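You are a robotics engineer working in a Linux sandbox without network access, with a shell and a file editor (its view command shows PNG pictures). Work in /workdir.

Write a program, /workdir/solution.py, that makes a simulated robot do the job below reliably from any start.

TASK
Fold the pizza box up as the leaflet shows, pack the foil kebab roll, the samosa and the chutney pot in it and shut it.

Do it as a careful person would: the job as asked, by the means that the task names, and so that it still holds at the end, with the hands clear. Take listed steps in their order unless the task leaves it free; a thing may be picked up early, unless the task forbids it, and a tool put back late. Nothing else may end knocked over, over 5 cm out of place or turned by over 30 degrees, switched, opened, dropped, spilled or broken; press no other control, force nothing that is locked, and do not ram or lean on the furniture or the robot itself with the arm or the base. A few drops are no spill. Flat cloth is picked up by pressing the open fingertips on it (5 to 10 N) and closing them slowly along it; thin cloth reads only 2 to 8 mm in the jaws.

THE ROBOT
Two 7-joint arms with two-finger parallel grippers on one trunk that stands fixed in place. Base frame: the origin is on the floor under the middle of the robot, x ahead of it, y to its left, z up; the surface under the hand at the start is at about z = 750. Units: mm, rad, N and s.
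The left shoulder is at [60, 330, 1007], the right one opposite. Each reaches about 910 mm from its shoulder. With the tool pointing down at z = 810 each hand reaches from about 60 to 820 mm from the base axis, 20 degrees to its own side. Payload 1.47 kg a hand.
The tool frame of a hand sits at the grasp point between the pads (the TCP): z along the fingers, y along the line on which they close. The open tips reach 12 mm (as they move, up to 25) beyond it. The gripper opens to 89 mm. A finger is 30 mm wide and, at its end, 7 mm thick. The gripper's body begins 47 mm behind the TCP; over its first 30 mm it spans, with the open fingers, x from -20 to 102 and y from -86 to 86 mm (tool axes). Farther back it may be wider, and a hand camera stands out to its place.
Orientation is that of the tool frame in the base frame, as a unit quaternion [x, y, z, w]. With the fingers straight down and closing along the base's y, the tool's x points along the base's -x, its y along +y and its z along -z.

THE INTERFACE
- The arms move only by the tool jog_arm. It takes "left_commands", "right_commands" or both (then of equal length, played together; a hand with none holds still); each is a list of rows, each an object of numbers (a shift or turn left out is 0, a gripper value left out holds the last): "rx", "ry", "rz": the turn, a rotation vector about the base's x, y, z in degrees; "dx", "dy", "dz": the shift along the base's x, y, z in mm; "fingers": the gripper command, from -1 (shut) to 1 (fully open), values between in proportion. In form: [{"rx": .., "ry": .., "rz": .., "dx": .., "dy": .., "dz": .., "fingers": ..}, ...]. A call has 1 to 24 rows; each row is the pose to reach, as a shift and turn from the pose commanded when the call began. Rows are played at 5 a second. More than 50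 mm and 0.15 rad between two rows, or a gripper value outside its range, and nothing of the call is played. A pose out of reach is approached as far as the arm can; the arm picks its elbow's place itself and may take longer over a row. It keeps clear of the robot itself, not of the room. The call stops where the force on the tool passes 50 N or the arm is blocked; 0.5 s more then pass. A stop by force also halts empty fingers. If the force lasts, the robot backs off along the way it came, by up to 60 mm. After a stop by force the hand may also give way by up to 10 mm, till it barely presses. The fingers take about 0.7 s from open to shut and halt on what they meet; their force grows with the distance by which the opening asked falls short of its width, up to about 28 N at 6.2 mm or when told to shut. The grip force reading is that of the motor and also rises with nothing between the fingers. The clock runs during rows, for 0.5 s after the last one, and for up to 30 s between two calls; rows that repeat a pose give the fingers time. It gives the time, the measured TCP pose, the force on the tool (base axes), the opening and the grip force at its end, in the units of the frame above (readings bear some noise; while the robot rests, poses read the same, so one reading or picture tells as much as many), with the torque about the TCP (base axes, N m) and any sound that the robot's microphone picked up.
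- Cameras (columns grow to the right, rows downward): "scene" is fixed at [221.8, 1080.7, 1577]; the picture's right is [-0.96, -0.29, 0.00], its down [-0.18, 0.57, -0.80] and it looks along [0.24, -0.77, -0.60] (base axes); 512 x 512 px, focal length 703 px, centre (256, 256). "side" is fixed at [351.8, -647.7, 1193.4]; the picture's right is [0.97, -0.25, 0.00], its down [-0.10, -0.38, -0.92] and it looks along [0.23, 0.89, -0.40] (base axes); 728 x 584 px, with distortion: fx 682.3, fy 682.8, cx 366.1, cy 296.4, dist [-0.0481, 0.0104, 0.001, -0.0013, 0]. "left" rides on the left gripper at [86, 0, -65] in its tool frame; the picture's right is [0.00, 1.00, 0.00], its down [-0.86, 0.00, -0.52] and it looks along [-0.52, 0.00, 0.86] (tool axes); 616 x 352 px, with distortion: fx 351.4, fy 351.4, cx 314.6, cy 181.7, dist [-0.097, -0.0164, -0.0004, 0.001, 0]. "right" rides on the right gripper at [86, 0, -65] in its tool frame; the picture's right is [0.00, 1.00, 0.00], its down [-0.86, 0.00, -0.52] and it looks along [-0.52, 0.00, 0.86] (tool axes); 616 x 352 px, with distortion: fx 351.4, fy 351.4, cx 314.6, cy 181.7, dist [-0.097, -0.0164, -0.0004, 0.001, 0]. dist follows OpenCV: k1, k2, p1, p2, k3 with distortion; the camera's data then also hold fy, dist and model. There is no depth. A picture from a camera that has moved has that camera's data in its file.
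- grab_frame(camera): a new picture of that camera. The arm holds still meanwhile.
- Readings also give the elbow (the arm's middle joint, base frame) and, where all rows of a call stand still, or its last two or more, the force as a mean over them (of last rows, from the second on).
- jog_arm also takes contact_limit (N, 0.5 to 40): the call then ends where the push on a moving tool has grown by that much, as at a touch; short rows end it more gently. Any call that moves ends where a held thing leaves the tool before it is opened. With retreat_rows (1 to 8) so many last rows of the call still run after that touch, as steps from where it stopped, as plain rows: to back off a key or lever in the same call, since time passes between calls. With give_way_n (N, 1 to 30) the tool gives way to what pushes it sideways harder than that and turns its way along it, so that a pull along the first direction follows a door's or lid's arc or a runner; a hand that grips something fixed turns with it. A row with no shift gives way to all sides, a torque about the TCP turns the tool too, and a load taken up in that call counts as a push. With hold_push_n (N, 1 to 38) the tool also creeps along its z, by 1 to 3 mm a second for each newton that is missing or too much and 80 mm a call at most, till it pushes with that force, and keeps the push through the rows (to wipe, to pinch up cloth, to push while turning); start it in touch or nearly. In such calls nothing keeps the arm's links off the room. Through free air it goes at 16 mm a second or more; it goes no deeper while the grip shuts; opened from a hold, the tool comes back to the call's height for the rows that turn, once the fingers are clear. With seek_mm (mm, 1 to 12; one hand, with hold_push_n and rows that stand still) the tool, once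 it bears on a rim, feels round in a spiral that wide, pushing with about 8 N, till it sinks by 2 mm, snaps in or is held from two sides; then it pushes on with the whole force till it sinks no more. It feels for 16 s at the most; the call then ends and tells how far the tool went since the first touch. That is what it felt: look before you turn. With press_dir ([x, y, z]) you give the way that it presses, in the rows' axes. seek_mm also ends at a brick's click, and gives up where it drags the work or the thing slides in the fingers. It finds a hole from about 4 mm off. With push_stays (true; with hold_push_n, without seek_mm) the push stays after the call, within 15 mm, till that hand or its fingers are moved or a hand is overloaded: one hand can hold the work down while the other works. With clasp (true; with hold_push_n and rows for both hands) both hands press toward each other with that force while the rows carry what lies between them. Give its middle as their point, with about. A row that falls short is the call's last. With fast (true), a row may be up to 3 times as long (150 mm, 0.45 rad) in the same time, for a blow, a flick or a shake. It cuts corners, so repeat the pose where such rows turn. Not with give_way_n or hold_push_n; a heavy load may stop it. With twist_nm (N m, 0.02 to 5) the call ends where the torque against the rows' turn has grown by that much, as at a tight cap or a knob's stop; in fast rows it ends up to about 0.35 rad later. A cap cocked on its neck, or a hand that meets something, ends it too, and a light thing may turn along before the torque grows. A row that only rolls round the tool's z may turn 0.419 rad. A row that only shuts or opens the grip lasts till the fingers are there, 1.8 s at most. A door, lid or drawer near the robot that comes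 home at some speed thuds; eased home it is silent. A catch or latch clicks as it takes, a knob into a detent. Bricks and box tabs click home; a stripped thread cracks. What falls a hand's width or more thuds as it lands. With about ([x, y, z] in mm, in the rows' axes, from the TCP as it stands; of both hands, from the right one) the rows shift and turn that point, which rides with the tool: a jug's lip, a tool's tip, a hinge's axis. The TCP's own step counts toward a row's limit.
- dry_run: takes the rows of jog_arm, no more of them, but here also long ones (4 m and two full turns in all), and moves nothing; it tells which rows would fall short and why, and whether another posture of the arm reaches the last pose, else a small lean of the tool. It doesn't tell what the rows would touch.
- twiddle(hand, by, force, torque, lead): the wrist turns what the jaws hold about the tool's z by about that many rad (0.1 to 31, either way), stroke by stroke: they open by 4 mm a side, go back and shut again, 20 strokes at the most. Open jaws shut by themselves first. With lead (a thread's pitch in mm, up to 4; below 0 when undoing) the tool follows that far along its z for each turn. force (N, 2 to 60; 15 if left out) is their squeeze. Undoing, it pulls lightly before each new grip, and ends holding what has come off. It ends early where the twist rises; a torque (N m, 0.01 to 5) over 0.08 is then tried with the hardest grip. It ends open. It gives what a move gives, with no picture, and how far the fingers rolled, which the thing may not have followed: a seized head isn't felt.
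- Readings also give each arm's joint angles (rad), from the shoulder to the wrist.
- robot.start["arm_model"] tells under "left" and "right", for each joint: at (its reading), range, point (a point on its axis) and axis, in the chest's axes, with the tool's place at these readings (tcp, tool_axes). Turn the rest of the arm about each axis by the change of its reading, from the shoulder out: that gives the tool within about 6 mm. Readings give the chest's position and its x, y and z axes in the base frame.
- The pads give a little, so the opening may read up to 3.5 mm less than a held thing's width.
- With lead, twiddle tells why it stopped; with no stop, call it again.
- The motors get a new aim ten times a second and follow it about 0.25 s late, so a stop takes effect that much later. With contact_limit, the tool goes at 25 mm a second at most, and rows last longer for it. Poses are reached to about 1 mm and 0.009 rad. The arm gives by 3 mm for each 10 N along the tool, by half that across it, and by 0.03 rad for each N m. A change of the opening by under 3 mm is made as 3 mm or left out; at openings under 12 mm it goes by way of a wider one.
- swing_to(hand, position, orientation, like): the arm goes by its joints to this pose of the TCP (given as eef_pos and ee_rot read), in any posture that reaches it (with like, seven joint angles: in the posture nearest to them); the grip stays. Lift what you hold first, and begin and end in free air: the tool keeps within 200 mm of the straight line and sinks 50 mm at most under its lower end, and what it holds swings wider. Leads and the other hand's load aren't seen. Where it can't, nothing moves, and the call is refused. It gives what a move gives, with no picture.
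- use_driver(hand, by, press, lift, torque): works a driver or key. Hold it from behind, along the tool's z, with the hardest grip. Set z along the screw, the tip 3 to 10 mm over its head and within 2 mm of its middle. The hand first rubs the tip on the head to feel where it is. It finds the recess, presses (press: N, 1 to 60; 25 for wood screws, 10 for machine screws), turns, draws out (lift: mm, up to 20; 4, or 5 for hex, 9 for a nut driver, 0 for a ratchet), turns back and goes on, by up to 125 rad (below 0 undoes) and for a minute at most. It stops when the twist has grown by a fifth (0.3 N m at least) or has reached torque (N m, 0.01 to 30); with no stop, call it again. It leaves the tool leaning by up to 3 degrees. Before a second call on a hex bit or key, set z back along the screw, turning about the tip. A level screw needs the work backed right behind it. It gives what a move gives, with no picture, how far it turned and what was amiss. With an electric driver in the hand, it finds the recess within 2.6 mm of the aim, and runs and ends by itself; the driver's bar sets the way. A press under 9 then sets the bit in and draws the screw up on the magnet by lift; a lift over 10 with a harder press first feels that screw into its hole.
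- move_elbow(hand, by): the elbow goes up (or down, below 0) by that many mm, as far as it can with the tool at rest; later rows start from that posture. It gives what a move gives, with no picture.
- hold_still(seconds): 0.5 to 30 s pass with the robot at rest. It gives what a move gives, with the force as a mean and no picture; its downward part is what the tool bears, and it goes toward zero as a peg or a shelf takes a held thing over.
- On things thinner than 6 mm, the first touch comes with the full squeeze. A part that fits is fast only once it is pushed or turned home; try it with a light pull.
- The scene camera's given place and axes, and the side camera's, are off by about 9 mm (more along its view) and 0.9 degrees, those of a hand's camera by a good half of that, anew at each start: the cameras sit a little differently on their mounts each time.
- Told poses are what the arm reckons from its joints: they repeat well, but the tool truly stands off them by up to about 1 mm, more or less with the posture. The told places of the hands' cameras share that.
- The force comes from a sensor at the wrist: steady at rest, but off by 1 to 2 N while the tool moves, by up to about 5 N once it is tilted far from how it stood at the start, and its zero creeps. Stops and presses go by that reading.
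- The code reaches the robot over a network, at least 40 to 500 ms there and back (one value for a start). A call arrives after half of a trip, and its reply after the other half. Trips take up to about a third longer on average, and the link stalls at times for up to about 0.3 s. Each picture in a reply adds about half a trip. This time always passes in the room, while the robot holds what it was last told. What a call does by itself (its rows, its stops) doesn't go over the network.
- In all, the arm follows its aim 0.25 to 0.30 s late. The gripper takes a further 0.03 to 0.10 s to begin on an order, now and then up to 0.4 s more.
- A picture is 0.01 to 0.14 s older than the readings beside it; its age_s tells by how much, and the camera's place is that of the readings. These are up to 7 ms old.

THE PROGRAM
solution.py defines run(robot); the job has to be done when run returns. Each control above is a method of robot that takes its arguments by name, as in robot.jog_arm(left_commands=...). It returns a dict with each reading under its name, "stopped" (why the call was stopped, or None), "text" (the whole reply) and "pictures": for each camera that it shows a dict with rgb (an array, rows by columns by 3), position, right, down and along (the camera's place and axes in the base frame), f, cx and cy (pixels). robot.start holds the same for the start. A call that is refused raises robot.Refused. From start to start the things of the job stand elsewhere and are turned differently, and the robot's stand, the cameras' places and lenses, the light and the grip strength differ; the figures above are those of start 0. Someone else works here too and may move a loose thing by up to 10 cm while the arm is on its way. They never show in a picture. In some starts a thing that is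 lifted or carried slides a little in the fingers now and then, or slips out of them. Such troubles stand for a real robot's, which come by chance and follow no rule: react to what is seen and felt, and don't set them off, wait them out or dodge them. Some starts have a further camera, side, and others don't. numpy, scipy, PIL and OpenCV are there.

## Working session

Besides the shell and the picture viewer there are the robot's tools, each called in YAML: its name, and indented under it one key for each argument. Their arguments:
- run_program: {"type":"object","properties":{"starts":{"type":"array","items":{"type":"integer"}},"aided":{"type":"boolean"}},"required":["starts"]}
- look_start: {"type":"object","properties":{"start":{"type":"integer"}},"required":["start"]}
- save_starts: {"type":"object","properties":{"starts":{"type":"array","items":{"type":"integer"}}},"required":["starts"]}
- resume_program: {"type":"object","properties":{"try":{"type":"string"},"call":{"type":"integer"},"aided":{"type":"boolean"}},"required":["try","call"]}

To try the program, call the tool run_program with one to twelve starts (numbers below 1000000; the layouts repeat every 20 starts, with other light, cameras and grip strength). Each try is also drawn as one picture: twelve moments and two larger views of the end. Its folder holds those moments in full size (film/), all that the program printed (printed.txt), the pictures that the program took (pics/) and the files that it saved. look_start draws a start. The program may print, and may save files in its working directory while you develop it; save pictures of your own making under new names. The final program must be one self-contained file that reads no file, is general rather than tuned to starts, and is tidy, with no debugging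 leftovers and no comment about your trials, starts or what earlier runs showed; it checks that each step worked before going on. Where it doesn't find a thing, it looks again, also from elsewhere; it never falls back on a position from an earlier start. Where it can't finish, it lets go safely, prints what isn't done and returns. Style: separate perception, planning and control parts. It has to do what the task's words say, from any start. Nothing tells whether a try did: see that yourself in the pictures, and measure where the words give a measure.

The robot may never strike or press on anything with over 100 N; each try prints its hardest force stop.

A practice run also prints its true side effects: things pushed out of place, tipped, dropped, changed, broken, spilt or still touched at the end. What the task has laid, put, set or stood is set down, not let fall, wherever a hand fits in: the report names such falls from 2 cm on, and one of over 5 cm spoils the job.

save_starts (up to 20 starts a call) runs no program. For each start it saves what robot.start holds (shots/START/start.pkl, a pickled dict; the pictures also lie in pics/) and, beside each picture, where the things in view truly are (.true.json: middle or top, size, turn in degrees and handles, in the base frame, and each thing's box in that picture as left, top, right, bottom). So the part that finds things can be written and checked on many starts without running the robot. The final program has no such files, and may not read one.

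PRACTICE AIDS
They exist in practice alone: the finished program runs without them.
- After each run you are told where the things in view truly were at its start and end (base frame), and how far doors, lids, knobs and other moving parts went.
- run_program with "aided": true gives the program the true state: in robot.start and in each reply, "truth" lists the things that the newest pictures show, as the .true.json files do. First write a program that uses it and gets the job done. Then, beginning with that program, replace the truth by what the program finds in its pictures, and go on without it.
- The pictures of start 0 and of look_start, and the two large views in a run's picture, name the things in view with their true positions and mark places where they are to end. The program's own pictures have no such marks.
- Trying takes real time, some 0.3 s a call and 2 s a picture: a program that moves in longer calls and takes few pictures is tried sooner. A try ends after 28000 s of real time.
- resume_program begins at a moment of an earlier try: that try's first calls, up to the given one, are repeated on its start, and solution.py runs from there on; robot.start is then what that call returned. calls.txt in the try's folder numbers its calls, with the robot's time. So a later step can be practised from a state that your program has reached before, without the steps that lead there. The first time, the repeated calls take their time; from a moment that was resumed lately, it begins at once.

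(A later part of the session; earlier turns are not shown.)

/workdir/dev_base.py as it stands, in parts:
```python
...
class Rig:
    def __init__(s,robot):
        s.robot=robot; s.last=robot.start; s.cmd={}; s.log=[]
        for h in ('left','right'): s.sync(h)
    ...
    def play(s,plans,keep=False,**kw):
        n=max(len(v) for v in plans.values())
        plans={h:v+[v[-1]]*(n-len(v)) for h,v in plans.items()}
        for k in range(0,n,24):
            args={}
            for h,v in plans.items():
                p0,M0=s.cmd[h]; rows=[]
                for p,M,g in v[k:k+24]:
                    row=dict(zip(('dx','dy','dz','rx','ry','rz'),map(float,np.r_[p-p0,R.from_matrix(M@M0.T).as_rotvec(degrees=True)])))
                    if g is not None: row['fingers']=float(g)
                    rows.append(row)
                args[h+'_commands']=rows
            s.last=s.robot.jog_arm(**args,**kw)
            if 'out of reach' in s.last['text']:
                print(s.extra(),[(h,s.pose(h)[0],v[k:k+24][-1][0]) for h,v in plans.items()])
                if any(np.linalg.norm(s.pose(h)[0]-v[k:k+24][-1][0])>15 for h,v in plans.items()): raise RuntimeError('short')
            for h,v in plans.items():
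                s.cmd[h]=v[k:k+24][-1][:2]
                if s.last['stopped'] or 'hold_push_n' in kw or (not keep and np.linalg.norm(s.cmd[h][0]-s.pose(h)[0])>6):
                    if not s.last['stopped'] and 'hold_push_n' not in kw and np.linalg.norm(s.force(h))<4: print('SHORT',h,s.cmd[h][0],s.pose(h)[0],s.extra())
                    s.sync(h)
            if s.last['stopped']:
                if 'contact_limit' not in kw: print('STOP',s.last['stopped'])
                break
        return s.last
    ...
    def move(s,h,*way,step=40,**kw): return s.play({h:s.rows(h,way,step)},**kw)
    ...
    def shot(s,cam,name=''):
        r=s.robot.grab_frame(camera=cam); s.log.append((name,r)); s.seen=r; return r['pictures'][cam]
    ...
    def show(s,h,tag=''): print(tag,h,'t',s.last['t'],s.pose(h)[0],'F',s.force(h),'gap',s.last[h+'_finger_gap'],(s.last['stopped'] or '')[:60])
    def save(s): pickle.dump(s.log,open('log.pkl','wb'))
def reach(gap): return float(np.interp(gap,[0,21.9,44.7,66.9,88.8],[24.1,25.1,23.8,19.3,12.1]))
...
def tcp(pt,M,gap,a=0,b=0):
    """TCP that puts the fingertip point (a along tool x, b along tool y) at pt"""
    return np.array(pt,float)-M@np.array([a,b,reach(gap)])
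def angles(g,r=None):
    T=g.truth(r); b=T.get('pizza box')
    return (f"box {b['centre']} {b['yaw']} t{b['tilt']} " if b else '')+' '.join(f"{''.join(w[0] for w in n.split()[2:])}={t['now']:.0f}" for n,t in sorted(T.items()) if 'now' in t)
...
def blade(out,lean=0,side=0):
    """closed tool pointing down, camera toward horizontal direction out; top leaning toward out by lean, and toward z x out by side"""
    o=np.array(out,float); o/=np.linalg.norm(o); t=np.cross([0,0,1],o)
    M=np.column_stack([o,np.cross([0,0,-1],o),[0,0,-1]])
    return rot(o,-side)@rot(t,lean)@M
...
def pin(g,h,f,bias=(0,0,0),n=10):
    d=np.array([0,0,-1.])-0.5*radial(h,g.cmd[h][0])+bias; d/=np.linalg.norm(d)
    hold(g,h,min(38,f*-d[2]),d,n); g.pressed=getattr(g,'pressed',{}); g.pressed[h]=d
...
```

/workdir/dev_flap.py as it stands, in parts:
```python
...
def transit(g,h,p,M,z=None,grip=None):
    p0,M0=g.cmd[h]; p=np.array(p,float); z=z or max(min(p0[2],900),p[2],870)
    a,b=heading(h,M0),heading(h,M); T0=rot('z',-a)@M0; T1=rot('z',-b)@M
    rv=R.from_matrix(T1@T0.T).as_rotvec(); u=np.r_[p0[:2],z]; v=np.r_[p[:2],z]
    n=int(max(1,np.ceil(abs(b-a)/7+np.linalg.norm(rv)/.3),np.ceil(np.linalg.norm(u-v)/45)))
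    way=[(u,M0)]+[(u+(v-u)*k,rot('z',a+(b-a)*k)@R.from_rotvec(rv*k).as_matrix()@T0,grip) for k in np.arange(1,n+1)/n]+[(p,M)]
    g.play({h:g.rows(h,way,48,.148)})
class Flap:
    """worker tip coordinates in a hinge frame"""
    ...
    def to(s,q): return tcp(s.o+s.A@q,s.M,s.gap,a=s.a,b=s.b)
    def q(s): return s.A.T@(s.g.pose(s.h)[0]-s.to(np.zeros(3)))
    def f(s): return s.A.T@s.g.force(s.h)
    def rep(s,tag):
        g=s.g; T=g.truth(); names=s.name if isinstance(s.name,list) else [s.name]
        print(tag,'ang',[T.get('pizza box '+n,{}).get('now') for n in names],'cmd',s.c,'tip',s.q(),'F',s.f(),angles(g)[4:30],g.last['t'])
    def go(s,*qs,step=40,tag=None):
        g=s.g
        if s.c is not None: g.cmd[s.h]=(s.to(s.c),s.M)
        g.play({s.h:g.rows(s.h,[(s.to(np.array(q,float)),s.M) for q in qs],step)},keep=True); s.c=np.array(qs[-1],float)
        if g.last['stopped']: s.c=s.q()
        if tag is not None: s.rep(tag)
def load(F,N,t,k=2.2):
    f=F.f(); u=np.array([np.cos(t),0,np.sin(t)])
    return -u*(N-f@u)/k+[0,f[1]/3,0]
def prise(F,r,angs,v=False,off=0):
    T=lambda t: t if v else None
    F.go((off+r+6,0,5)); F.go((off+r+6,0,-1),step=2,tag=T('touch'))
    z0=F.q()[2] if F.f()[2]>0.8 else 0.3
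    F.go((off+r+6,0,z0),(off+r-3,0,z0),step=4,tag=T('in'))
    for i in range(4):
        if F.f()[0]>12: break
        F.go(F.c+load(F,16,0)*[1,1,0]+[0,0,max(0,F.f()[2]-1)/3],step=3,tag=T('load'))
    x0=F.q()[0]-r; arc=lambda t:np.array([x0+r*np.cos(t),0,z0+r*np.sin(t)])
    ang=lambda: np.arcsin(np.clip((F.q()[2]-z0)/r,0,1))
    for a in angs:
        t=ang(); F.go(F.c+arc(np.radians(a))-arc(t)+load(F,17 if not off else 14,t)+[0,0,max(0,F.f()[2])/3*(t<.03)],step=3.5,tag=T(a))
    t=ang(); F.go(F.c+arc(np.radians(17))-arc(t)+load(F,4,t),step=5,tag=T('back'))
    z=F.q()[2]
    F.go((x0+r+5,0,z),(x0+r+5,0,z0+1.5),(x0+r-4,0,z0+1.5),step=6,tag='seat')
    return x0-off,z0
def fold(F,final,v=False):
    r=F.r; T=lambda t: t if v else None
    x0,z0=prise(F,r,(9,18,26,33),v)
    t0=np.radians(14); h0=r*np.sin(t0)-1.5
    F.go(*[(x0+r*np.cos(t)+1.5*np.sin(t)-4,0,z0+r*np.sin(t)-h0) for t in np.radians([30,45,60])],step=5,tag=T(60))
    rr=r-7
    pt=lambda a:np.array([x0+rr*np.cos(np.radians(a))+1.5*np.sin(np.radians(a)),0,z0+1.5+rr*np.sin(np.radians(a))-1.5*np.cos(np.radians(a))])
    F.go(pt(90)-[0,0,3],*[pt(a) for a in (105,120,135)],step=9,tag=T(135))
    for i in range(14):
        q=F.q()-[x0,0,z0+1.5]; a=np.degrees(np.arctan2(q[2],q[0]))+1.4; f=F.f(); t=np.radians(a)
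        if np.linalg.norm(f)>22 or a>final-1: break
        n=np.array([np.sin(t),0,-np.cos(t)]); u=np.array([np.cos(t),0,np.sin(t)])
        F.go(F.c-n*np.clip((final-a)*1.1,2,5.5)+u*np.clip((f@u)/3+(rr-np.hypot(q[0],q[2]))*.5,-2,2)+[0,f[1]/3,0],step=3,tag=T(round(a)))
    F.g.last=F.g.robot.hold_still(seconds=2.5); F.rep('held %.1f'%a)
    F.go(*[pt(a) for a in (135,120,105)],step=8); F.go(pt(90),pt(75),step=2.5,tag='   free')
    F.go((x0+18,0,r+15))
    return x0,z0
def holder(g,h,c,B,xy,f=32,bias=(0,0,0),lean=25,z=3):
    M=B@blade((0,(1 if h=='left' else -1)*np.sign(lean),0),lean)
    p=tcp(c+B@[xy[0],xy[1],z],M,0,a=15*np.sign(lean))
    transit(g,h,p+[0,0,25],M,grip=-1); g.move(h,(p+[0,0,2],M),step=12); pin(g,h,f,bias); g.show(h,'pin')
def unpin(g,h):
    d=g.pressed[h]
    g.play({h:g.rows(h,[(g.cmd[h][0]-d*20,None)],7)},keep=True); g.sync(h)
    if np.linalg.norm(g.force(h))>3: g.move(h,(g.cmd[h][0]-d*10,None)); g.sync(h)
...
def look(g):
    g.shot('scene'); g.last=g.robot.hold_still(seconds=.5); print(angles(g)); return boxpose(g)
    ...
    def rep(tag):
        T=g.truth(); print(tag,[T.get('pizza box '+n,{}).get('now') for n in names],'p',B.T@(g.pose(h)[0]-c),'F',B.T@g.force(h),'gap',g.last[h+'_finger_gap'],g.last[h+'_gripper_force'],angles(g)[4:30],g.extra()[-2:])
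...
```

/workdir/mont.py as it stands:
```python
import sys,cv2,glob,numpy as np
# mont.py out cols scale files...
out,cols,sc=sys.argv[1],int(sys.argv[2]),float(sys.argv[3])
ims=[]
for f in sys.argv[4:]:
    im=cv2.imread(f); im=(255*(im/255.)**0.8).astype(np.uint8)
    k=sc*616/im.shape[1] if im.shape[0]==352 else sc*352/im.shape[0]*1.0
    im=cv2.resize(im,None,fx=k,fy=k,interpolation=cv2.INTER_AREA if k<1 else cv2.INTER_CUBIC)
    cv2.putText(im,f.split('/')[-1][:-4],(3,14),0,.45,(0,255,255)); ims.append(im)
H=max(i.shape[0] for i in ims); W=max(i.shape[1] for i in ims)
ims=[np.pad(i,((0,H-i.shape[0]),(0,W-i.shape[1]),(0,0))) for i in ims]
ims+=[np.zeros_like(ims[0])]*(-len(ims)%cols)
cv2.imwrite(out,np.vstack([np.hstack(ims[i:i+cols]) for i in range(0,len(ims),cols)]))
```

```bash
cd /workdir
python3 - <<'EOF'
import re
s=open('dev_base.py').read()
s=s.replace("            s.last=s.robot.jog_arm(**args,**kw)\n","            s.last=s.robot.jog_arm(**args,**kw)\n            s.trace.append(({h:v[k:k+24][-1][:2] for h,v in plans.items()},kw,{a:b for a,b in s.last.items() if a not in('pictures','truth')}))\n")
s=s.replace("s.cmd={}; s.log=[]","s.cmd={}; s.log=[]; s.trace=[]")
s=s.replace("pickle.dump(s.log,open('log.pkl','wb'))","pickle.dump(s.log,open('log.pkl','wb')); pickle.dump(s.trace,open('trace.pkl','wb'))")
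open('dev_base.py','w').write(s)
s=open('dev_flap.py').read()
a=s.index('def prise('); b=s.index('def fold(')
s=s[:a]+'''def prise(F,r,angs,v=False,off=0,N=20):
    T=lambda t: t if v else None
    F.go((off+r+6,0,5)); F.go((off+r+6,0,-1),step=2,tag=T('touch'))
    for i in range(3):
        if F.f()[2]>2 or F.q()[2]<-1: break
        F.go(F.c-[0,0,1.5],tag=T('touch'))
    z0=F.q()[2]; zc=F.c[2]
    F.go((off+r-3,0,zc),step=4,tag=T('in'))
    for i in range(4):
        if F.f()[0]>N-5: break
        d=load(F,N-1,0)*[1,1,0]
        F.go(F.c+d+[0,0,d[0]*.3+(F.f()[2]-2)/3],step=3,tag=T('load'))
    x0=F.q()[0]-r; arc=lambda t:np.array([x0+r*np.cos(t),0,z0+r*np.sin(t)])
    ang=lambda: np.arcsin(np.clip((F.q()[2]-z0)/r,0,1))
    for a in angs:
        t=ang(); F.go(F.c+arc(np.radians(a))-arc(t)+load(F,N,t)+[0,0,max(0,F.f()[2])/3*(t<.03)],step=3.5,tag=T(a))
        if F.f()[0]<4: raise RuntimeError('slip')
    t=ang(); F.go(F.c+arc(np.radians(17))-arc(t)+load(F,4,t),step=5,tag=T('back'))
    z=F.q()[2]
    F.go((x0+r+5,0,z),(x0+r+5,0,z0+1.5),(x0+r-4,0,z0+1.5),step=6,tag='seat')
    return x0-off,z0
'''+s[b:]
s=s.replace("x0,z0=prise(F,r,(9,18,26,33),v)","x0,z0=prise(F,r,(11,22,33),v)")
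open('dev_flap.py','w').write(s)
EOF
tail -45 runs/034_start0/calls.txt | tr '\n' ';'
cat > exp.py <<'EOF'
def run(robot):
    g=Rig(robot); h='right'
    try:
        c,B=look(g)
        holder(g,'right',c,B,(-15,245),bias=0.28*B[:,0])
        F=Flap(g,'left',c+B@[87,260,0],B[:,0],46.5,B@blade((1,0,0)),'right lid wing')
        transit(g,'left',F.to([53,0,20]),F.M)
        fold(F,158,v=True)
        unpin(g,'right')
        g.move('left',(g.cmd['left'][0]+[0,60,30],None))
        c,B=look(g)
        holder(g,'right',c,B,(0,225),bias=0.28*B[:,1])
        F=Flap(g,'left',c+B@[0,332.3,0],B[:,1],45.7,B@blade((0,1,0)),'lid flap')
        transit(g,'left',F.to([53,0,20]),F.M)
        fold(F,168,v=True)
        unpin(g,'right')
        g.move('left',(g.cmd['left'][0]+[0,0,30],None))
        c,B=look(g)
    finally: g.save()
EOF
cat dev_base.py dev_flap.py exp.py > solution.py
```

```text
188 355.1 s jog_arm;189 356.1 s jog_arm;190 357.4 s jog_arm;191 359.8 s jog_arm;192 362.2 s jog_arm;193 364.0 s jog_arm;194 365.3 s jog_arm;195 366.7 s jog_arm;196 367.1 s grab_frame;197 368.6 s hold_still;198 369.7 s jog_arm;199 370.9 s jog_arm;200 372.2 s jog_arm;201 373.5 s jog_arm;202 374.8 s jog_arm;203 376.0 s jog_arm;204 376.4 s grab_frame;205 377.9 s hold_still;206 382.5 s jog_arm;207 383.8 s jog_arm;208 386.6 s jog_arm;209 391.0 s jog_arm;210 391.3 s grab_frame;211 392.7 s jog_arm;212 394.2 s jog_arm;213 395.8 s jog_arm;214 397.3 s jog_arm;215 398.4 s jog_arm;216 399.4 s jog_arm;217 400.9 s jog_arm;218 402.2 s jog_arm;219 404.0 s jog_arm;220 405.5 s jog_arm;221 408.3 s jog_arm;222 411.0 s jog_arm;223 413.7 s jog_arm;224 415.0 s jog_arm;225 416.3 s jog_arm;226 417.7 s jog_arm;227 418.8 s jog_arm;228 422.2 s hold_still;229 424.4 s jog_arm;230 427.3 s jog_arm;231 429.2 s jog_arm;232 429.5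 s grab_frame;
```

resume_program:
  try: "034_start0"
  call: 203
  aided: true

```text
start 0: the program ran to its end; ended at 487 s after 61 calls; force stops 0; side effects: pizza box lid is still touched; picture: runs/035_start0/film.png
truly, at the start (base frame, mm): pizza box middle [503.0, 51.0, 751.0], turned 15.0 degrees; foil kebab roll middle [725.0, 146.0, 764.0], turned -95.0 degrees; pizza box inside top [503.0, 52.0, 753.0], turned 15.0 degrees; samosa middle [682.0, 258.0, 764.0], turned 103.0 degrees; chutney pot middle [718.0, -86.0, 764.0], turned -30.0 degrees; toothpick holder middle [429.0, -161.0, 764.0], turned -46.0 degrees; holder cap middle [405.0, -184.0, 764.0], turned -49.0 degrees; pizza box left front ear middle [421.0, -98.0, 751.0], turned to -0.0 degrees (shut 90.0, open 0.0); pizza box inner wall middle [551.0, -126.0, 751.0], turned to -0.0 degrees (shut 90.0, open 0.0); pizza box wall top middle [543.0, -97.0, 751.0], turned to -0.0 degrees (shut 90.0, open 0.0); pizza box front wall middle [535.0, -68.0, 751.0], turned to -0.0 degrees (shut 90.0, open 0.0); curry plate middle [446.0, -317.0, 764.0], turned -50.0 degrees; peach saucer middle [595.0, -195.0, 761.0], turned -90.0 degrees; jug lid middle [632.0, -402.0, 970.0], turned 28.0 degrees; pizza box left side middle [389.0, 20.0, 751.0], turned to 0.0 degrees (shut 90.0, open 0.0); pizza box left lid wing middle [336.0, 259.0, 751.0], turned to 0.0 degrees (shut 90.0, open 0.0)
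truly, at the end (base frame, mm): pizza box middle [458.0, 42.0, 752.0], turned 0.0 degrees; foil kebab roll middle [725.0, 146.0, 764.0], turned -95.0 degrees; pizza box inside top [458.0, 43.0, 753.0], turned 0.0 degrees; samosa middle [682.0, 258.0, 764.0], turned 103.0 degrees; chutney pot middle [718.0, -86.0, 764.0], turned -30.0 degrees; pizza box lid middle [459.0, 283.0, 751.0], turned to 0.1 degrees (shut 90.0, open 0.0); pizza box right lid wing middle [544.0, 286.0, 772.0], turned to 95.1 degrees (shut 90.0, open 0.0); pizza box lid flap middle [459.0, 371.0, 773.0], turned to 99.6 degrees (shut 90.0, open 0.0); pizza box back wall middle [458.0, 165.0, 752.0], turned to -0.1 degrees (shut 90.0, open 0.0); pizza box left lid wing middle [351.0, 287.0, 752.0], turned to 0.3 degrees (shut 90.0, open 0.0); pizza box left back ear middle [395.0, 137.0, 778.0], turned to 85.3 degrees (shut 90.0, open 0.0); pizza box right back ear middle [520.0, 137.0, 778.0], turned to 85.6 degrees (shut 90.0, open 0.0); pizza box left side middle [366.0, 42.0, 778.0], turned to 89.3 degrees (shut 90.0, open 0.0); pizza box right side middle [549.0, 41.0, 778.0], turned to 90.1 degrees (shut 90.0, open 0.0); tumbler middle [680.0, 495.0, 796.0], turned -90.0 degrees; teaspoon middle [645.0, 630.0, 757.0], turned -84.0 degrees
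truly, parts that move: pizza box left front ear turns from 90 (shut) to 0 (open) degrees: -0 at the start, -0 to 90.5 on the way, 89.6 at the end; pizza box inner wall turns from 90 (shut) to 0 (open) degrees: -0 at the start, -0 to 100.9 on the way, 88.2 at the end; pizza box wall top turns from 90 (shut) to 0 (open) degrees: -0 at the start, -0 to 91.1 on the way, 91.1 at the end; pizza box front wall turns from 90 (shut) to 0 (open) degrees: -0 at the start, -0 to 90.6 on the way, 89.5 at the end; pizza box left side turns from 90 (shut) to 0 (open) degrees: 0 at the start, 0 to 89.4 on the way, 89.3 at the end; pizza box left lid wing turns from 90 (shut) to 0 (open) degrees: 0 at the start, 0 to 0.3 on the way, 0.3 at the end; pizza box right front ear turns from 90 (shut) to 0 (open) degrees: 89.6 at the start, 89.6 to 90.3 on the way, 89.6 at the end; pizza box right side turns from 90 (shut) to 0 (open) degrees: 90.2 at the start, 90.1 to 90.2 on the way, 90.1 at the end
, 41.0, 752.0] 0.0 t 420.2
   free ang [95.1] cmd [ 9.1  0.  39.5] tip [ 9.4 -0.3 40. ] F [ 0.4 -0.5  0.2] [457.0, 41.0, 752.0] 0.0 t 425.4
SHORT right [443.7 292.  790.6] [444.1 288.3 781.7] []
box [457.0, 41.0, 752.0] 0.0 t0 bw=-0 lbe=85 llw=0 ls=89 l=0 lf=0 rbe=86 rlw=95 rs=90
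pin right t 439.7 [457.8 268.  781. ] F [-2.7 -7.8 33.4] gap 0.0 
touch ang [0.1] cmd [51.7  0.  -1. ] tip [51.5 -0.7  0.2] F [-1.2  0.4  2.1] [457.0, 41.0, 752.0] 0.0 t 447.1
in ang [0.1] cmd [42.7  0.  -1. ] tip [45.2 -0.4  0.5] F [4.7 0.8 2.1] [457.0, 41.0, 752.0] 0.0 t 448.6
load ang [0.1] cmd [36.2  0.3 -2.9] tip [44.9 -0.2  0.6] F [14.   2.3  6. ] [457.0, 41.0, 752.0] 0.0 t 450.1
load ang [0.1] cmd [33.9  1.  -2.3] tip [44.8 -0.1  0.6] F [18.5 -0.1  4.5] [457.0, 41.0, 752.0] 0.0 t 451.2
11 ang [11.3] cmd [32.4  1.   7.5] tip [43.8 -0.2  9.1] F [19.7 -1.7  0.6] [457.0, 41.0, 752.0] 0.0 t 452.6
22 ang [23.4] cmd [29.7  0.4 15.7] tip [41.  -0.5 18.1] F [20.   0.2  4. ] [457.0, 41.0, 752.0] 0.0 t 454.1
33 ang [36.4] cmd [26.   0.5 22.7] tip [36.5 -0.4 27.3] F [18.7  3.2  8.9] [457.0, 41.0, 752.0] 0.0 t 455.6
back ang [19.4] cmd [38.9  1.6 13.4] tip [42.5 -0.6 15.2] F [ 7.  -2.   1.9] [457.0, 41.0, 752.0] 0.0 t 457.3
seat ang [16.3] cmd [40.8  0.   1.7] tip [43.4 -0.5  3.3] F [ 4.5 -0.5  0.9] [457.0, 41.0, 752.0] 0.0 t 459.6
60 ang [63.3] cmd [19.3  0.  30.2] tip [21.4 -0.5 31.4] F [3.8 0.6 1.2] [457.0, 41.0, 752.0] 0.0 t 462.2
135 ang [134.1] cmd [-27.2   0.   30.1] tip [-26.7  -1.1  31.8] F [ 2.4 -0.6  0.9] [457.0, 41.0, 752.0] 0.0 t 464.9
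132 ang [143.1] cmd [-30.8  -0.2  25.9] tip [-31.   -1.3  26.7] F [0.5 0.4 2.6] [457.0, 41.0, 752.0] 0.0 t 466.1
142 ang [150.9] cmd [-34.3  -0.1  21.7] tip [-34.5  -0.9  23. ] F [ 1.7 -0.7  1.6] [458.0, 41.0, 752.0] 0.0 t 467.4
149 ang [158.6] cmd [-36.5  -0.3  16.6] tip [-37.2  -0.8  17.9] F [ 1.3 -0.8  1.9] [458.0, 41.0, 752.0] 0.0 t 468.7
157 ang [166.9] cmd [-38.   -0.6  11.2] tip [-38.7  -0.9  12.3] F [-0.5  0.8  2.4] [458.0, 41.0, 752.0] 0.0 t 469.9
166 ang [169.4] cmd [-38.7  -0.3   8.8] tip [-38.8  -1.6  10.4] F [-0.3 -1.2  2.2] [458.0, 41.0, 752.0] 0.0 t 471.0
held 168.5 ang [169.7] cmd [-38.7  -0.3   8.8] tip [-38.7  -1.3  10.1] F [ 0.1 -1.   2. ] [458.0, 41.0, 752.0] 0.0 t 474.4
   free ang [99.6] cmd [10.6  0.  38.7] tip [ 9.7 -0.3 38.2] F [-0.5 -0.4 -0.2] [458.0, 42.0, 752.0] 0.0 t 480.5
SHORT right [461.  270.  790.8] [458.5 268.8 781.5] []
box [458.0, 42.0, 752.0] 0.0 t0 bw=-0 lbe=85 llw=0 ls=89 l=0 lf=100 rbe=86 rlw=95 rs=90
```

```bash
cd /workdir && tail -3 runs/035_start0/calls.txt | tr '\n' ';'
cat >> dev_flap.py <<'EOF'
def funnel(g,h,c,B,f=15,lean=35,y=62,xc=-86):
    M=B@blade((-1,0,0),lean)
    zc=54.5+(xc+93)*np.tan(np.radians(lean))*0+(xc+90)*np.tan(np.radians(lean))
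    p=tcp(c+B@[xc,y,zc],M,0,a=-15)
    transit(g,h,p+[0,0,30],M,grip=-1); g.move(h,(p+[0,0,2],M),step=12); pin(g,h,f); g.show(h,'funnel'); print(angles(g))
def lidup(g,h,c,B,bs=(15,30,40,50,60,70,76,82,88)):
    r=237.3
    F=Flap(g,h,c+B@[0,96.5,0],B[:,1],r,B@blade((0,1,0)),['back wall','lid','left lid wing','right lid wing','lid flap','left side','right side'])
    transit(g,h,F.to([r+8,0,20]),F.M)
    F.go((r+8,0,5)); F.go((r+8,0,-.5),step=2); F.go((r-3,0,-.5),step=4,tag='in')
    F.go(F.c+load(F,7,0)*[1,1,0],step=3,tag='load'); x0=F.q()[0]-r; d=F.c-F.q()
    for a in (5,12,25,45,70,90):
        prev=getattr(F,'prev',0); F.prev=a
        F.go(*[np.array([x0+r*np.cos(t)+1.5*np.sin(t),0,.5+r*np.sin(t)-np.interp(t,[.2,.7],[0,16])])+d*np.interp(t,[.2,.7],[1,.3]) for t in np.radians(np.linspace(prev,a,int((a-prev)/5)+1)[1:])],step=12,tag=a)
    F.x0=x0
    lidto(F,bs)
    return F
def lidto(F,bs,s=165,dx=0):
    for b in bs:
        t=np.radians(b); F.go((F.x0+dx-s*np.sin(t)+1.5*np.cos(t),0,54.2+s*np.cos(t)+1.5*np.sin(t)),step=12,tag=('b',b))
EOF
cat > exp.py <<'EOF'
def run(robot):
    g=Rig(robot); h='right'
    try:
        c,B=look(g)
        g.move('left',(g.cmd['left'][0]+[-100,60,30],None))
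        holder(g,'right',c,B,(15,245),bias=-0.28*B[:,0])
        F=Flap(g,'left',c+B@[-87,260,0],-B[:,0],46.5,B@blade((-1,0,0)),'left lid wing')
        transit(g,'left',F.to([53,0,20]),F.M)
        fold(F,156,v=True)
        unpin(g,'right')
        transit(g,'left',(400,450,900),B@blade((0,1,0)))
        funnel(g,'right',c,B)
        g.shot('scene'); g.shot('side')
        F=lidup(g,'left',c,B,(15,30,40,50))
        g.shot('scene'); g.shot('side')
        unpin(g,'right'); g.move('right',(g.cmd['right'][0]+[-40,-100,30],None))
        lidto(F,(60,70,76,82,88,91))
        g.shot('scene'); g.shot('side')
        g.last=robot.hold_still(seconds=5); F.rep('held')
        F.go(F.c+[0,0,60],step=8,tag='off')
        g.last=robot.hold_still(seconds=5); F.rep('held')
        g.shot('scene'); g.shot('side')
    finally: g.save()
EOF
cat dev_base.py dev_flap.py exp.py > solution.py
```

```text
262 485.3 s jog_arm;263 485.6 s grab_frame;264 487.1 s hold_still;
```

resume_program:
  try: "035_start0"
  call: 262
  aided: true

```text
start 0: the program crashed; ended at 557 s after 32 calls; force stops 0; side effects: none; picture: runs/036_start0/film.png
truly, at the start (base frame, mm): pizza box middle [503.0, 51.0, 751.0], turned 15.0 degrees; foil kebab roll middle [725.0, 146.0, 764.0], turned -95.0 degrees; pizza box inside top [503.0, 52.0, 753.0], turned 15.0 degrees; samosa middle [682.0, 258.0, 764.0], turned 103.0 degrees; chutney pot middle [718.0, -86.0, 764.0], turned -30.0 degrees; toothpick holder middle [429.0, -161.0, 764.0], turned -46.0 degrees; holder cap middle [405.0, -184.0, 764.0], turned -49.0 degrees; pizza box left front ear middle [421.0, -98.0, 751.0], turned to -0.0 degrees (shut 90.0, open 0.0); pizza box inner wall middle [551.0, -126.0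, 751.0], turned to -0.0 degrees (shut 90.0, open 0.0); pizza box wall top middle [543.0, -97.0, 751.0], turned to -0.0 degrees (shut 90.0, open 0.0); pizza box front wall middle [535.0, -68.0, 751.0], turned to -0.0 degrees (shut 90.0, open 0.0); curry plate middle [446.0, -317.0, 764.0], turned -50.0 degrees; peach saucer middle [595.0, -195.0, 761.0], turned -90.0 degrees; jug lid middle [632.0, -402.0, 970.0], turned 28.0 degrees; pizza box left side middle [389.0, 20.0, 751.0], turned to 0.0 degrees (shut 90.0, open 0.0); pizza box left lid wing middle [336.0, 259.0, 751.0], turned to 0.0 degrees (shut 90.0, open 0.0)
truly, at the end (base frame, mm): pizza box middle [456.0, 40.0, 752.0], turned 0.0 degrees; foil kebab roll middle [725.0, 146.0, 764.0], turned -95.0 degrees; pizza box inside top [456.0, 41.0, 753.0], turned 0.0 degrees; samosa middle [682.0, 258.0, 764.0], turned 103.0 degrees; chutney pot middle [718.0, -86.0, 764.0], turned -30.0 degrees; pizza box lid middle [458.0, 281.0, 751.0], turned to 0.0 degrees (shut 90.0, open 0.0); pizza box left lid wing middle [372.0, 285.0, 772.0], turned to 93.2 degrees (shut 90.0, open 0.0); pizza box back wall middle [457.0, 163.0, 752.0], turned to -0.0 degrees (shut 90.0, open 0.0); pizza box left back ear middle [394.0, 136.0, 778.0], turned to 85.2 degrees (shut 90.0, open 0.0); pizza box right lid wing middle [543.0, 284.0, 772.0], turned to 95.0 degrees (shut 90.0, open 0.0); pizza box lid flap middle [458.0, 369.0, 773.0], turned to 99.5 degrees (shut 90.0, open 0.0); pizza box right back ear middle [519.0, 135.0, 778.0], turned to 85.5 degrees (shut 90.0, open 0.0); pizza box left side middle [364.0, 40.0, 778.0], turned to 89.3 degrees (shut 90.0, open 0.0); pizza box right side middle [548.0, 39.0, 778.0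], turned to 90.0 degrees (shut 90.0, open 0.0); pizza box wall top middle [456.0, -54.0, 804.0], turned to 90.9 degrees (shut 90.0, open 0.0); pizza box inner wall middle [456.0, -50.0, 778.0], turned to 88.3 degrees (shut 90.0, open 0.0)
truly, parts that move: pizza box left front ear turns from 90 (shut) to 0 (open) degrees: -0 at the start, -0 to -0 on the way, -0 at the end; pizza box inner wall turns from 90 (shut) to 0 (open) degrees: -0 at the start, -0 to 88.3 on the way, 88.3 at the end; pizza box wall top turns from 90 (shut) to 0 (open) degrees: -0 at the start, -0 to 91.1 on the way, 90.9 at the end; pizza box front wall turns from 90 (shut) to 0 (open) degrees: -0 at the start, -0 to 89.5 on the way, 89.5 at the end; pizza box left side turns from 90 (shut) to 0 (open) degrees: 0 at the start, 0 to 89.4 on the way, 89.3 at the end; pizza box left lid wing turns from 90 (shut) to 0 (open) degrees: 0 at the start, -0.8 to 160.5 on the way, 93.2 at the end; pizza box right front ear turns from 90 (shut) to 0 (open) degrees: 89.6 at the start, 89.6 to 89.6 on the way, 89.6 at the end; pizza box lid flap turns from 90 (shut) to 0 (open) degrees: 0 at the start, 0 to 169.7 on the way, 99.5 at the end
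 512.5
11 ang [10.5] cmd [38.3 -1.5  8.4] tip [46.3  0.4  6. ] F [15.6  0.7 -1.7] [455.0, 39.0, 752.0] 0.0 t 514.1
22 ang [24.5] cmd [33.4 -1.3 17.9] tip [41.9  0.6 16.5] F [19.6 -0.5  2.4] [456.0, 38.0, 752.0] 0.0 t 515.8
33 ang [39.2] cmd [29.1 -1.4 25.1] tip [36.4  0.6 26.4] F [18.4  1.1  7.8] [456.0, 38.0, 752.0] 0.0 t 517.3
back ang [23.2] cmd [41.9 -1.1 15. ] tip [43.   0.5 15.2] F [3.6 2.3 0.4] [456.0, 38.0, 752.0] 0.0 t 519.0
seat ang [15.7] cmd [43.2  0.   0. ] tip [44.6 -0.2  0.4] F [ 6.3 -2.4  1.8] [456.0, 38.0, 752.0] 0.0 t 521.2
60 ang [63.6] cmd [21.2  0.  29. ] tip [22.3 -0.  29.1] F [ 5.1 -1.1  0.7] [456.0, 38.0, 752.0] 0.0 t 523.9
135 ang [136.5] cmd [-26.2   0.   29. ] tip [-26.5   0.5  30.2] F [3.4 1.1 1.6] [456.0, 38.0, 752.0] 0.0 t 526.5
133 ang [144.7] cmd [-29.5   0.4  24.5] tip [-30.1   0.5  26. ] F [2.  1.4 2.9] [456.0, 38.0, 752.0] 0.0 t 527.8
141 ang [152.2] cmd [-32.7   0.8  20. ] tip [-33.2   0.5  21.7] F [ 2.4 -0.6  2.5] [456.0, 38.0, 752.0] 0.0 t 529.1
149 ang [160.4] cmd [-35.    0.6  15. ] tip [-35.8   0.7  16.4] F [2.1 1.4 2.9] [456.0, 38.0, 752.0] 0.0 t 530.4
held 157.2 ang [160.5] cmd [-35.    0.6  15. ] tip [-35.9   0.5  16.4] F [1.  1.7 2.7] [456.0, 38.0, 752.0] 0.0 t 533.8
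   free ang [93.2] cmd [12.4  0.  37.8] tip [11.1 -0.3 38.5] F [-0.2  0.3  0. ] [456.0, 38.0, 752.0] 0.0 t 538.9
['right hand out of reach, approached as far as the arm can: row 13 (row 13: the arm is stretched; short by 4.0 mm and 0.105 rad)'] [('right', array([439. , 241.1, 865.6]), array([402.4, 187.3, 870. ]))]
Traceback (most recent call last):
  File "solution.py", line 269, in run
    funnel(g,'right',c,B)
    ~~~~~~^^^^^^^^^^^^^^^
  File "solution.py", line 242, in funnel
    transit(g,h,p+[0,0,30],M,grip=-1); g.move(h,(p+[0,0,2],M),step=12); pin(g,h,f); g.show(h,'funnel'); print(angles(g))
    ~~~~~~~^^^^^^^^^^^^^^^^^^^^^^^^^^
  File "solution.py", line 117, in transit
    g.play({h:g.rows(h,way,48,.148)})
    ~~~~~~^^^^^^^^^^^^^^^^^^^^^^^^^^^
  File "solution.py", line 43, in play
    if any(np.linalg.norm(s.pose(h)[0]-v[k:k+24][-1][0])>15 for h,v in plans.items()): raise RuntimeError('short')
                                                                                       ^^^^^^^^^^^^^^^^^^^^^^^^^^^
RuntimeError: short
```

```bash
cd /workdir && tail -33 runs/036_start0/calls.txt | tr '\n' ';'
cat > exp.py <<'EOF'
def run(robot):
    g=Rig(robot); h='right'
    try:
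        g.move('right',(g.cmd['right'][0]+[0,0,70],None),((420,40,880),None))
        c,B=look(g)
        funnel(g,'right',c,B)
        g.shot('scene'); g.shot('side')
        F=lidup(g,'left',c,B,(15,30,40,50))
        g.shot('scene'); g.shot('side')
        unpin(g,'right'); g.move('right',(g.cmd['right'][0]+[-40,-100,30],None))
        lidto(F,(60,70,76,82,88,91))
        g.shot('scene'); g.shot('side')
        g.last=robot.hold_still(seconds=5); F.rep('held')
        F.go(F.c+[0,0,60],step=8,tag='off')
        g.last=robot.hold_still(seconds=5); F.rep('held')
        g.shot('scene'); g.shot('side')
    finally: g.save()
EOF
cat dev_base.py dev_flap.py exp.py > solution.py
```

```text
262 485.3 s jog_arm;263 485.6 s grab_frame;264 487.1 s hold_still;265 489.5 s jog_arm;266 491.5 s jog_arm;267 492.8 s jog_arm;268 495.7 s jog_arm;269 501.4 s jog_arm;270 506.0 s jog_arm;271 507.3 s jog_arm;272 508.7 s jog_arm;273 509.8 s jog_arm;274 511.2 s jog_arm;275 512.5 s jog_arm;276 514.1 s jog_arm;277 515.8 s jog_arm;278 517.3 s jog_arm;279 519.0 s jog_arm;280 521.2 s jog_arm;281 523.9 s jog_arm;282 526.5 s jog_arm;283 527.8 s jog_arm;284 529.1 s jog_arm;285 530.4 s jog_arm;286 533.8 s hold_still;287 536.0 s jog_arm;288 538.9 s jog_arm;289 539.9 s jog_arm;290 541.4 s jog_arm;291 542.4 s jog_arm;292 548.1 s jog_arm;293 553.3 s jog_arm;294 556.8 s jog_arm;
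```

resume_program:
  try: "036_start0"
  call: 293
  aided: true

```text
start 0: the program ran to its end; ended at 627 s after 41 calls; force stops 0; side effects: none; picture: runs/037_start0/film.png
truly, at the start (base frame, mm): pizza box middle [503.0, 51.0, 751.0], turned 15.0 degrees; foil kebab roll middle [725.0, 146.0, 764.0], turned -95.0 degrees; pizza box inside top [503.0, 52.0, 753.0], turned 15.0 degrees; samosa middle [682.0, 258.0, 764.0], turned 103.0 degrees; chutney pot middle [718.0, -86.0, 764.0], turned -30.0 degrees; toothpick holder middle [429.0, -161.0, 764.0], turned -46.0 degrees; holder cap middle [405.0, -184.0, 764.0], turned -49.0 degrees; pizza box left front ear middle [421.0, -98.0, 751.0], turned to -0.0 degrees (shut 90.0, open 0.0); pizza box inner wall middle [551.0, -126.0, 751.0], turned to -0.0 degrees (shut 90.0, open 0.0); pizza box wall top middle [543.0, -97.0, 751.0], turned to -0.0 degrees (shut 90.0, open 0.0); pizza box front wall middle [535.0, -68.0, 751.0], turned to -0.0 degrees (shut 90.0, open 0.0); curry plate middle [446.0, -317.0, 764.0], turned -50.0 degrees; peach saucer middle [595.0, -195.0, 761.0], turned -90.0 degrees; jug lid middle [632.0, -402.0, 970.0], turned 28.0 degrees; pizza box left side middle [389.0, 20.0, 751.0], turned to 0.0 degrees (shut 90.0, open 0.0); pizza box left lid wing middle [336.0, 259.0, 751.0], turned to 0.0 degrees (shut 90.0, open 0.0)
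truly, at the end (base frame, mm): pizza box middle [459.0, 39.0, 752.0], turned -1.0 degrees; foil kebab roll middle [725.0, 146.0, 764.0], turned -95.0 degrees; pizza box inside top [459.0, 40.0, 753.0], turned -1.0 degrees; samosa middle [682.0, 258.0, 764.0], turned 103.0 degrees; chutney pot middle [718.0, -86.0, 764.0], turned -30.0 degrees; pizza box wall top middle [458.0, -55.0, 804.0], turned to 90.9 degrees (shut 90.0, open 0.0); pizza box left side middle [368.0, 40.0, 778.0], turned to 91.4 degrees (shut 90.0, open 0.0); pizza box inner wall middle [458.0, -51.0, 778.0], turned to 88.4 degrees (shut 90.0, open 0.0); pizza box front wall middle [458.0, -58.0, 778.0], turned to 89.5 degrees (shut 90.0, open 0.0); pizza box right side middle [550.0, 38.0, 778.0], turned to 90.0 degrees (shut 90.0, open 0.0); pizza box left back ear middle [398.0, 135.0, 777.0], turned to 85.6 degrees (shut 90.0, open 0.0); toothpick holder middle [429.0, -161.0, 764.0], turned -46.0 degrees; pizza box right back ear middle [522.0, 134.0, 778.0], turned to 85.5 degrees (shut 90.0, open 0.0); holder cap middle [405.0, -184.0, 764.0], turned -49.0 degrees; pizza box back wall middle [460.0, 162.0, 752.0], turned to -0.0 degrees (shut 90.0, open 0.0); peach saucer middle [595.0, -195.0, 761.0], turned -90.0 degrees
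truly, parts that move: pizza box left front ear turns from 90 (shut) to 0 (open) degrees: -0 at the start, -0 to -0 on the way, -0 at the end; pizza box inner wall turns from 90 (shut) to 0 (open) degrees: -0 at the start, -0 to 88.4 on the way, 88.4 at the end; pizza box wall top turns from 90 (shut) to 0 (open) degrees: -0 at the start, -0 to 90.9 on the way, 90.9 at the end; pizza box front wall turns from 90 (shut) to 0 (open) degrees: -0 at the start, -0 to 89.5 on the way, 89.5 at the end; pizza box left side turns from 90 (shut) to 0 (open) degrees: 0 at the start, 0 to 91.4 on the way, 91.4 at the end; pizza box left lid wing turns from 90 (shut) to 0 (open) degrees: 0 at the start, -0.8 to 160.5 on the way, 93.1 at the end; pizza box lid turns from 90 (shut) to 0 (open) degrees: 0.1 at the start, -0.1 to 39.4 on the way, 9 at the end; pizza box right lid wing turns from 90 (shut) to 0 (open) degrees: 95.1 at the start, 95 to 95.1 on the way, 95 at the end
95.0, 99.6, 91.4, 90.0] cmd [167.2   0.2 152.1] tip [166.8   0.5 152.5] F [ 1.  -0.2  0. ] [457.0, 38.0, 752.0] -1.0  587.7
70 ang [0.1, 8.5, 93.1, 95.0, 99.1, 91.4, 90.0] cmd [ 81.    0.2 207.3] tip [ 80.6   0.1 207.2] F [ 0.  -0.2 -0.1] [457.0, 38.0, 751.0] -1.0  590.5
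90 ang [0.1, 8.5, 93.1, 95.0, None, 91.4, 90.0] cmd [ -0.1   0.2 221.6] tip [ -0.8   0.1 221.5] F [-0.1 -0.5 -0.1] [457.0, 38.0, 751.0] -1.0  593.0
('b', 15) ang [0.1, 8.5, 93.1, 95.0, None, 91.4, 90.0] cmd [-42.   0. 214.] tip [-42.3  -0.2 213.6] F [-0.3 -0.3  0.1] [457.0, 38.0, 751.0] -1.0  594.7
('b', 30) ang [0.1, 8.5, 93.1, 95.0, None, 91.4, 90.0] cmd [-82.    0.  197.8] tip [-82.2  -0.3 197.3] F [-0.4 -0.3 -0.1] [457.0, 38.0, 751.0] -1.0  596.3
('b', 40) ang [0.1, 8.5, 93.1, 95.0, None, 91.4, 90.0] cmd [-105.7    0.   181.6] tip [-106.3   -0.4  181.1] F [-0.2 -0.4  0. ] [457.0, 38.0, 751.0] -1.0  597.8
('b', 50) ang [0.1, 8.5, 93.1, 95.0, None, 91.4, 90.0] cmd [-126.2    0.   161.4] tip [-126.5   -0.6  161.3] F [-0.2 -0.3  0.1] [457.0, 38.0, 751.0] -1.0  599.2
('b', 60) ang [-0.0, None, None, None, None, 91.4, 90.0] cmd [-142.9    0.   138. ] tip [-143.4   -0.1  137.5] F [-0.2 -0.4  0.2] [459.0, 39.0, 752.0] -1.0  604.7
('b', 70) ang [-0.0, None, None, None, None, 91.4, 90.0] cmd [-155.3    0.   112. ] tip [-155.8   -0.4  111.8] F [-0.2 -0.4  0.1] [459.0, 39.0, 752.0] -1.0  606.1
('b', 76) ang [-0.0, None, None, None, None, 91.4, 90.0] cmd [-160.5    0.    95.6] tip [-160.8   -0.2   95.6] F [-0.4 -0.6  0.3] [459.0, 39.0, 752.0] -1.0  607.4
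('b', 82) ang [-0.0, None, None, None, None, 91.4, 90.0] cmd [-164.     0.    78.6] tip [-164.6   -0.3   78.6] F [-0.4 -0.4  0.1] [459.0, 39.0, 752.0] -1.0  608.8
('b', 88) ang [-0.0, None, None, None, None, 91.4, 90.0] cmd [-165.6    0.    61.5] tip [-165.6   -0.4   61.1] F [-0.2 -0.5  0.2] [459.0, 39.0, 752.0] -1.0  610.0
('b', 91) ang [-0.0, None, None, None, None, 91.4, 90.0] cmd [-165.8    0.    52.8] tip [-166.2   -0.7   52.8] F [-0.1 -0.4  0.2] [459.0, 39.0, 752.0] -1.0  611.1
held ang [-0.0, None, None, None, None, 91.4, 90.0] cmd [-165.8    0.    52.8] tip [-166.1   -0.6   53. ] F [-0.1 -0.3  0.2] [459.0, 39.0, 752.0] -1.0  618.0
off ang [-0.0, None, None, None, None, 91.4, 90.0] cmd [-165.8    0.   112.8] tip [-166.    -0.6  112.7] F [-0.2 -0.3 -0.1] [459.0, 39.0, 752.0] -1.0  620.4
held ang [-0.0, None, None, None, None, 91.4, 90.0] cmd [-165.8    0.   112.8] tip [-166.1   -0.4  112.4] F [-0.3 -0.5  0. ] [459.0, 39.0, 752.0] -1.0  626.2
```

```bash
cd /workdir && head -12 runs/037_start0/printed.txt | cut -c1-200; tail -42 runs/037_start0/calls.txt | tr '\n' ';'; python3 mont.py v/a.png 2 1.4 $(ls runs/037_start0/pics/*.png | grep -v 000_ | sed -n 2,5p)
```

```text
box [456.0, 40.0, 752.0] 0.0 t0 bw=-0 fw=90 lbe=85 llw=93 ls=89 l=0 lf=100 rbe=86 rs=90 wt=91
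funnel right t 572.6 [341.3 103.2 817.5] F [-1.7  0.3 15.3] gap 0.0 
box [456.0, 40.0, 751.0] 0.0 t0 bw=0 fw=90 lbe=85 llw=93 ls=90 l=-0 lf=100 rbe=86 rlw=95 rs=90 wt=91
in ang [0.1, -0.1, 93.2, 95.0, 99.6, 90.6, 90.0] cmd [234.3   0.   -0.5] tip [236.7  -0.4   0.2] F [5.8 0.  3. ] [457.0, 40.0, 751.0] 0.0 t 579.7
load ang [0.1, -0.1, 93.2, 95.0, 99.6, 90.6, 90.0] cmd [233.8   0.   -0.5] tip [236.5  -0.6   0.2] F [ 5.5 -0.6  2.4] [457.0, 40.0, 751.0] 0.0 t 580.8
5 ang [2.2, 3.4, 93.2, 95.0, 99.6, 91.0, 90.0] cmd [233.    0.6  20.5] tip [235.1  -0.3  20.2] F [ 5.5 -2.4  0.1] [457.0, 39.0, 752.0] 0.0 t 582.0
12 ang [6.4, 7.0, 93.2, 95.0, 99.6, 91.1, 90.0] cmd [228.9   0.6  48.8] tip [230.5   0.5  48.6] F [ 2.9 -1.5  0.1] [457.0, 39.0, 752.0] 0.0 t 583.5
25 ang [11.9, 14.7, 93.2, 95.0, 99.6, 91.4, 90.0] cmd [213.1   0.4  92.8] tip [214.6   0.1  93.3] F [ 3.4 -1.3  0.6] [457.0, 39.0, 751.0] 0.0 t 585.2
45 ang [11.0, 39.4, 93.2, 95.0, 99.6, 91.4, 90.0] cmd [167.2   0.2 152.1] tip [166.8   0.5 152.5] F [ 1.  -0.2  0. ] [457.0, 38.0, 752.0] -1.0  587.7
70 ang [0.1, 8.5, 93.1, 95.0, 99.1, 91.4, 90.0] cmd [ 81.    0.2 207.3] tip [ 80.6   0.1 207.2] F [ 0.  -0.2 -0.1] [457.0, 38.0, 751.0] -1.0  590.5
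90 ang [0.1, 8.5, 93.1, 95.0, None, 91.4, 90.0] cmd [ -0.1   0.2 221.6] tip [ -0.8   0.1 221.5] F [-0.1 -0.5 -0.1] [457.0, 38.0, 751.0] -1.0  593.0
('b', 15) ang [0.1, 8.5, 93.1, 95.0, None, 91.4, 90.0] cmd [-42.   0. 214.] tip [-42.3  -0.2 213.6] F [-0.3 -0.3  0.1] [457.0, 38.0, 751.0] -1.0  594.7
293 553.3 s jog_arm;294 556.1 s jog_arm;295 556.5 s grab_frame;296 558.1 s hold_still;297 563.7 s jog_arm;298 568.2 s jog_arm;299 569.7 s jog_arm;300 572.6 s jog_arm;301 573.0 s grab_frame;302 573.4 s grab_frame;303 575.7 s jog_arm;304 576.8 s jog_arm;305 578.2 s jog_arm;306 579.7 s jog_arm;307 580.8 s jog_arm;308 582.0 s jog_arm;309 583.5 s jog_arm;310 585.2 s jog_arm;311 587.7 s jog_arm;312 590.5 s jog_arm;313 593.0 s jog_arm;314 594.7 s jog_arm;315 596.3 s jog_arm;316 597.8 s jog_arm;317 599.2 s jog_arm;318 599.6 s grab_frame;319 600.2 s grab_frame;320 601.8 s jog_arm;321 603.2 s jog_arm;322 604.7 s jog_arm;323 606.1 s jog_arm;324 607.4 s jog_arm;325 608.8 s jog_arm;326 610.0 s jog_arm;327 611.1 s jog_arm;328 611.4 s grab_frame;329 612.0 s grab_frame;330 618.0 s hold_still;331 620.4 s jog_arm;332 626.2 s hold_still;333 626.6 s grab_frame;334 627.1 s grab_frame;
```

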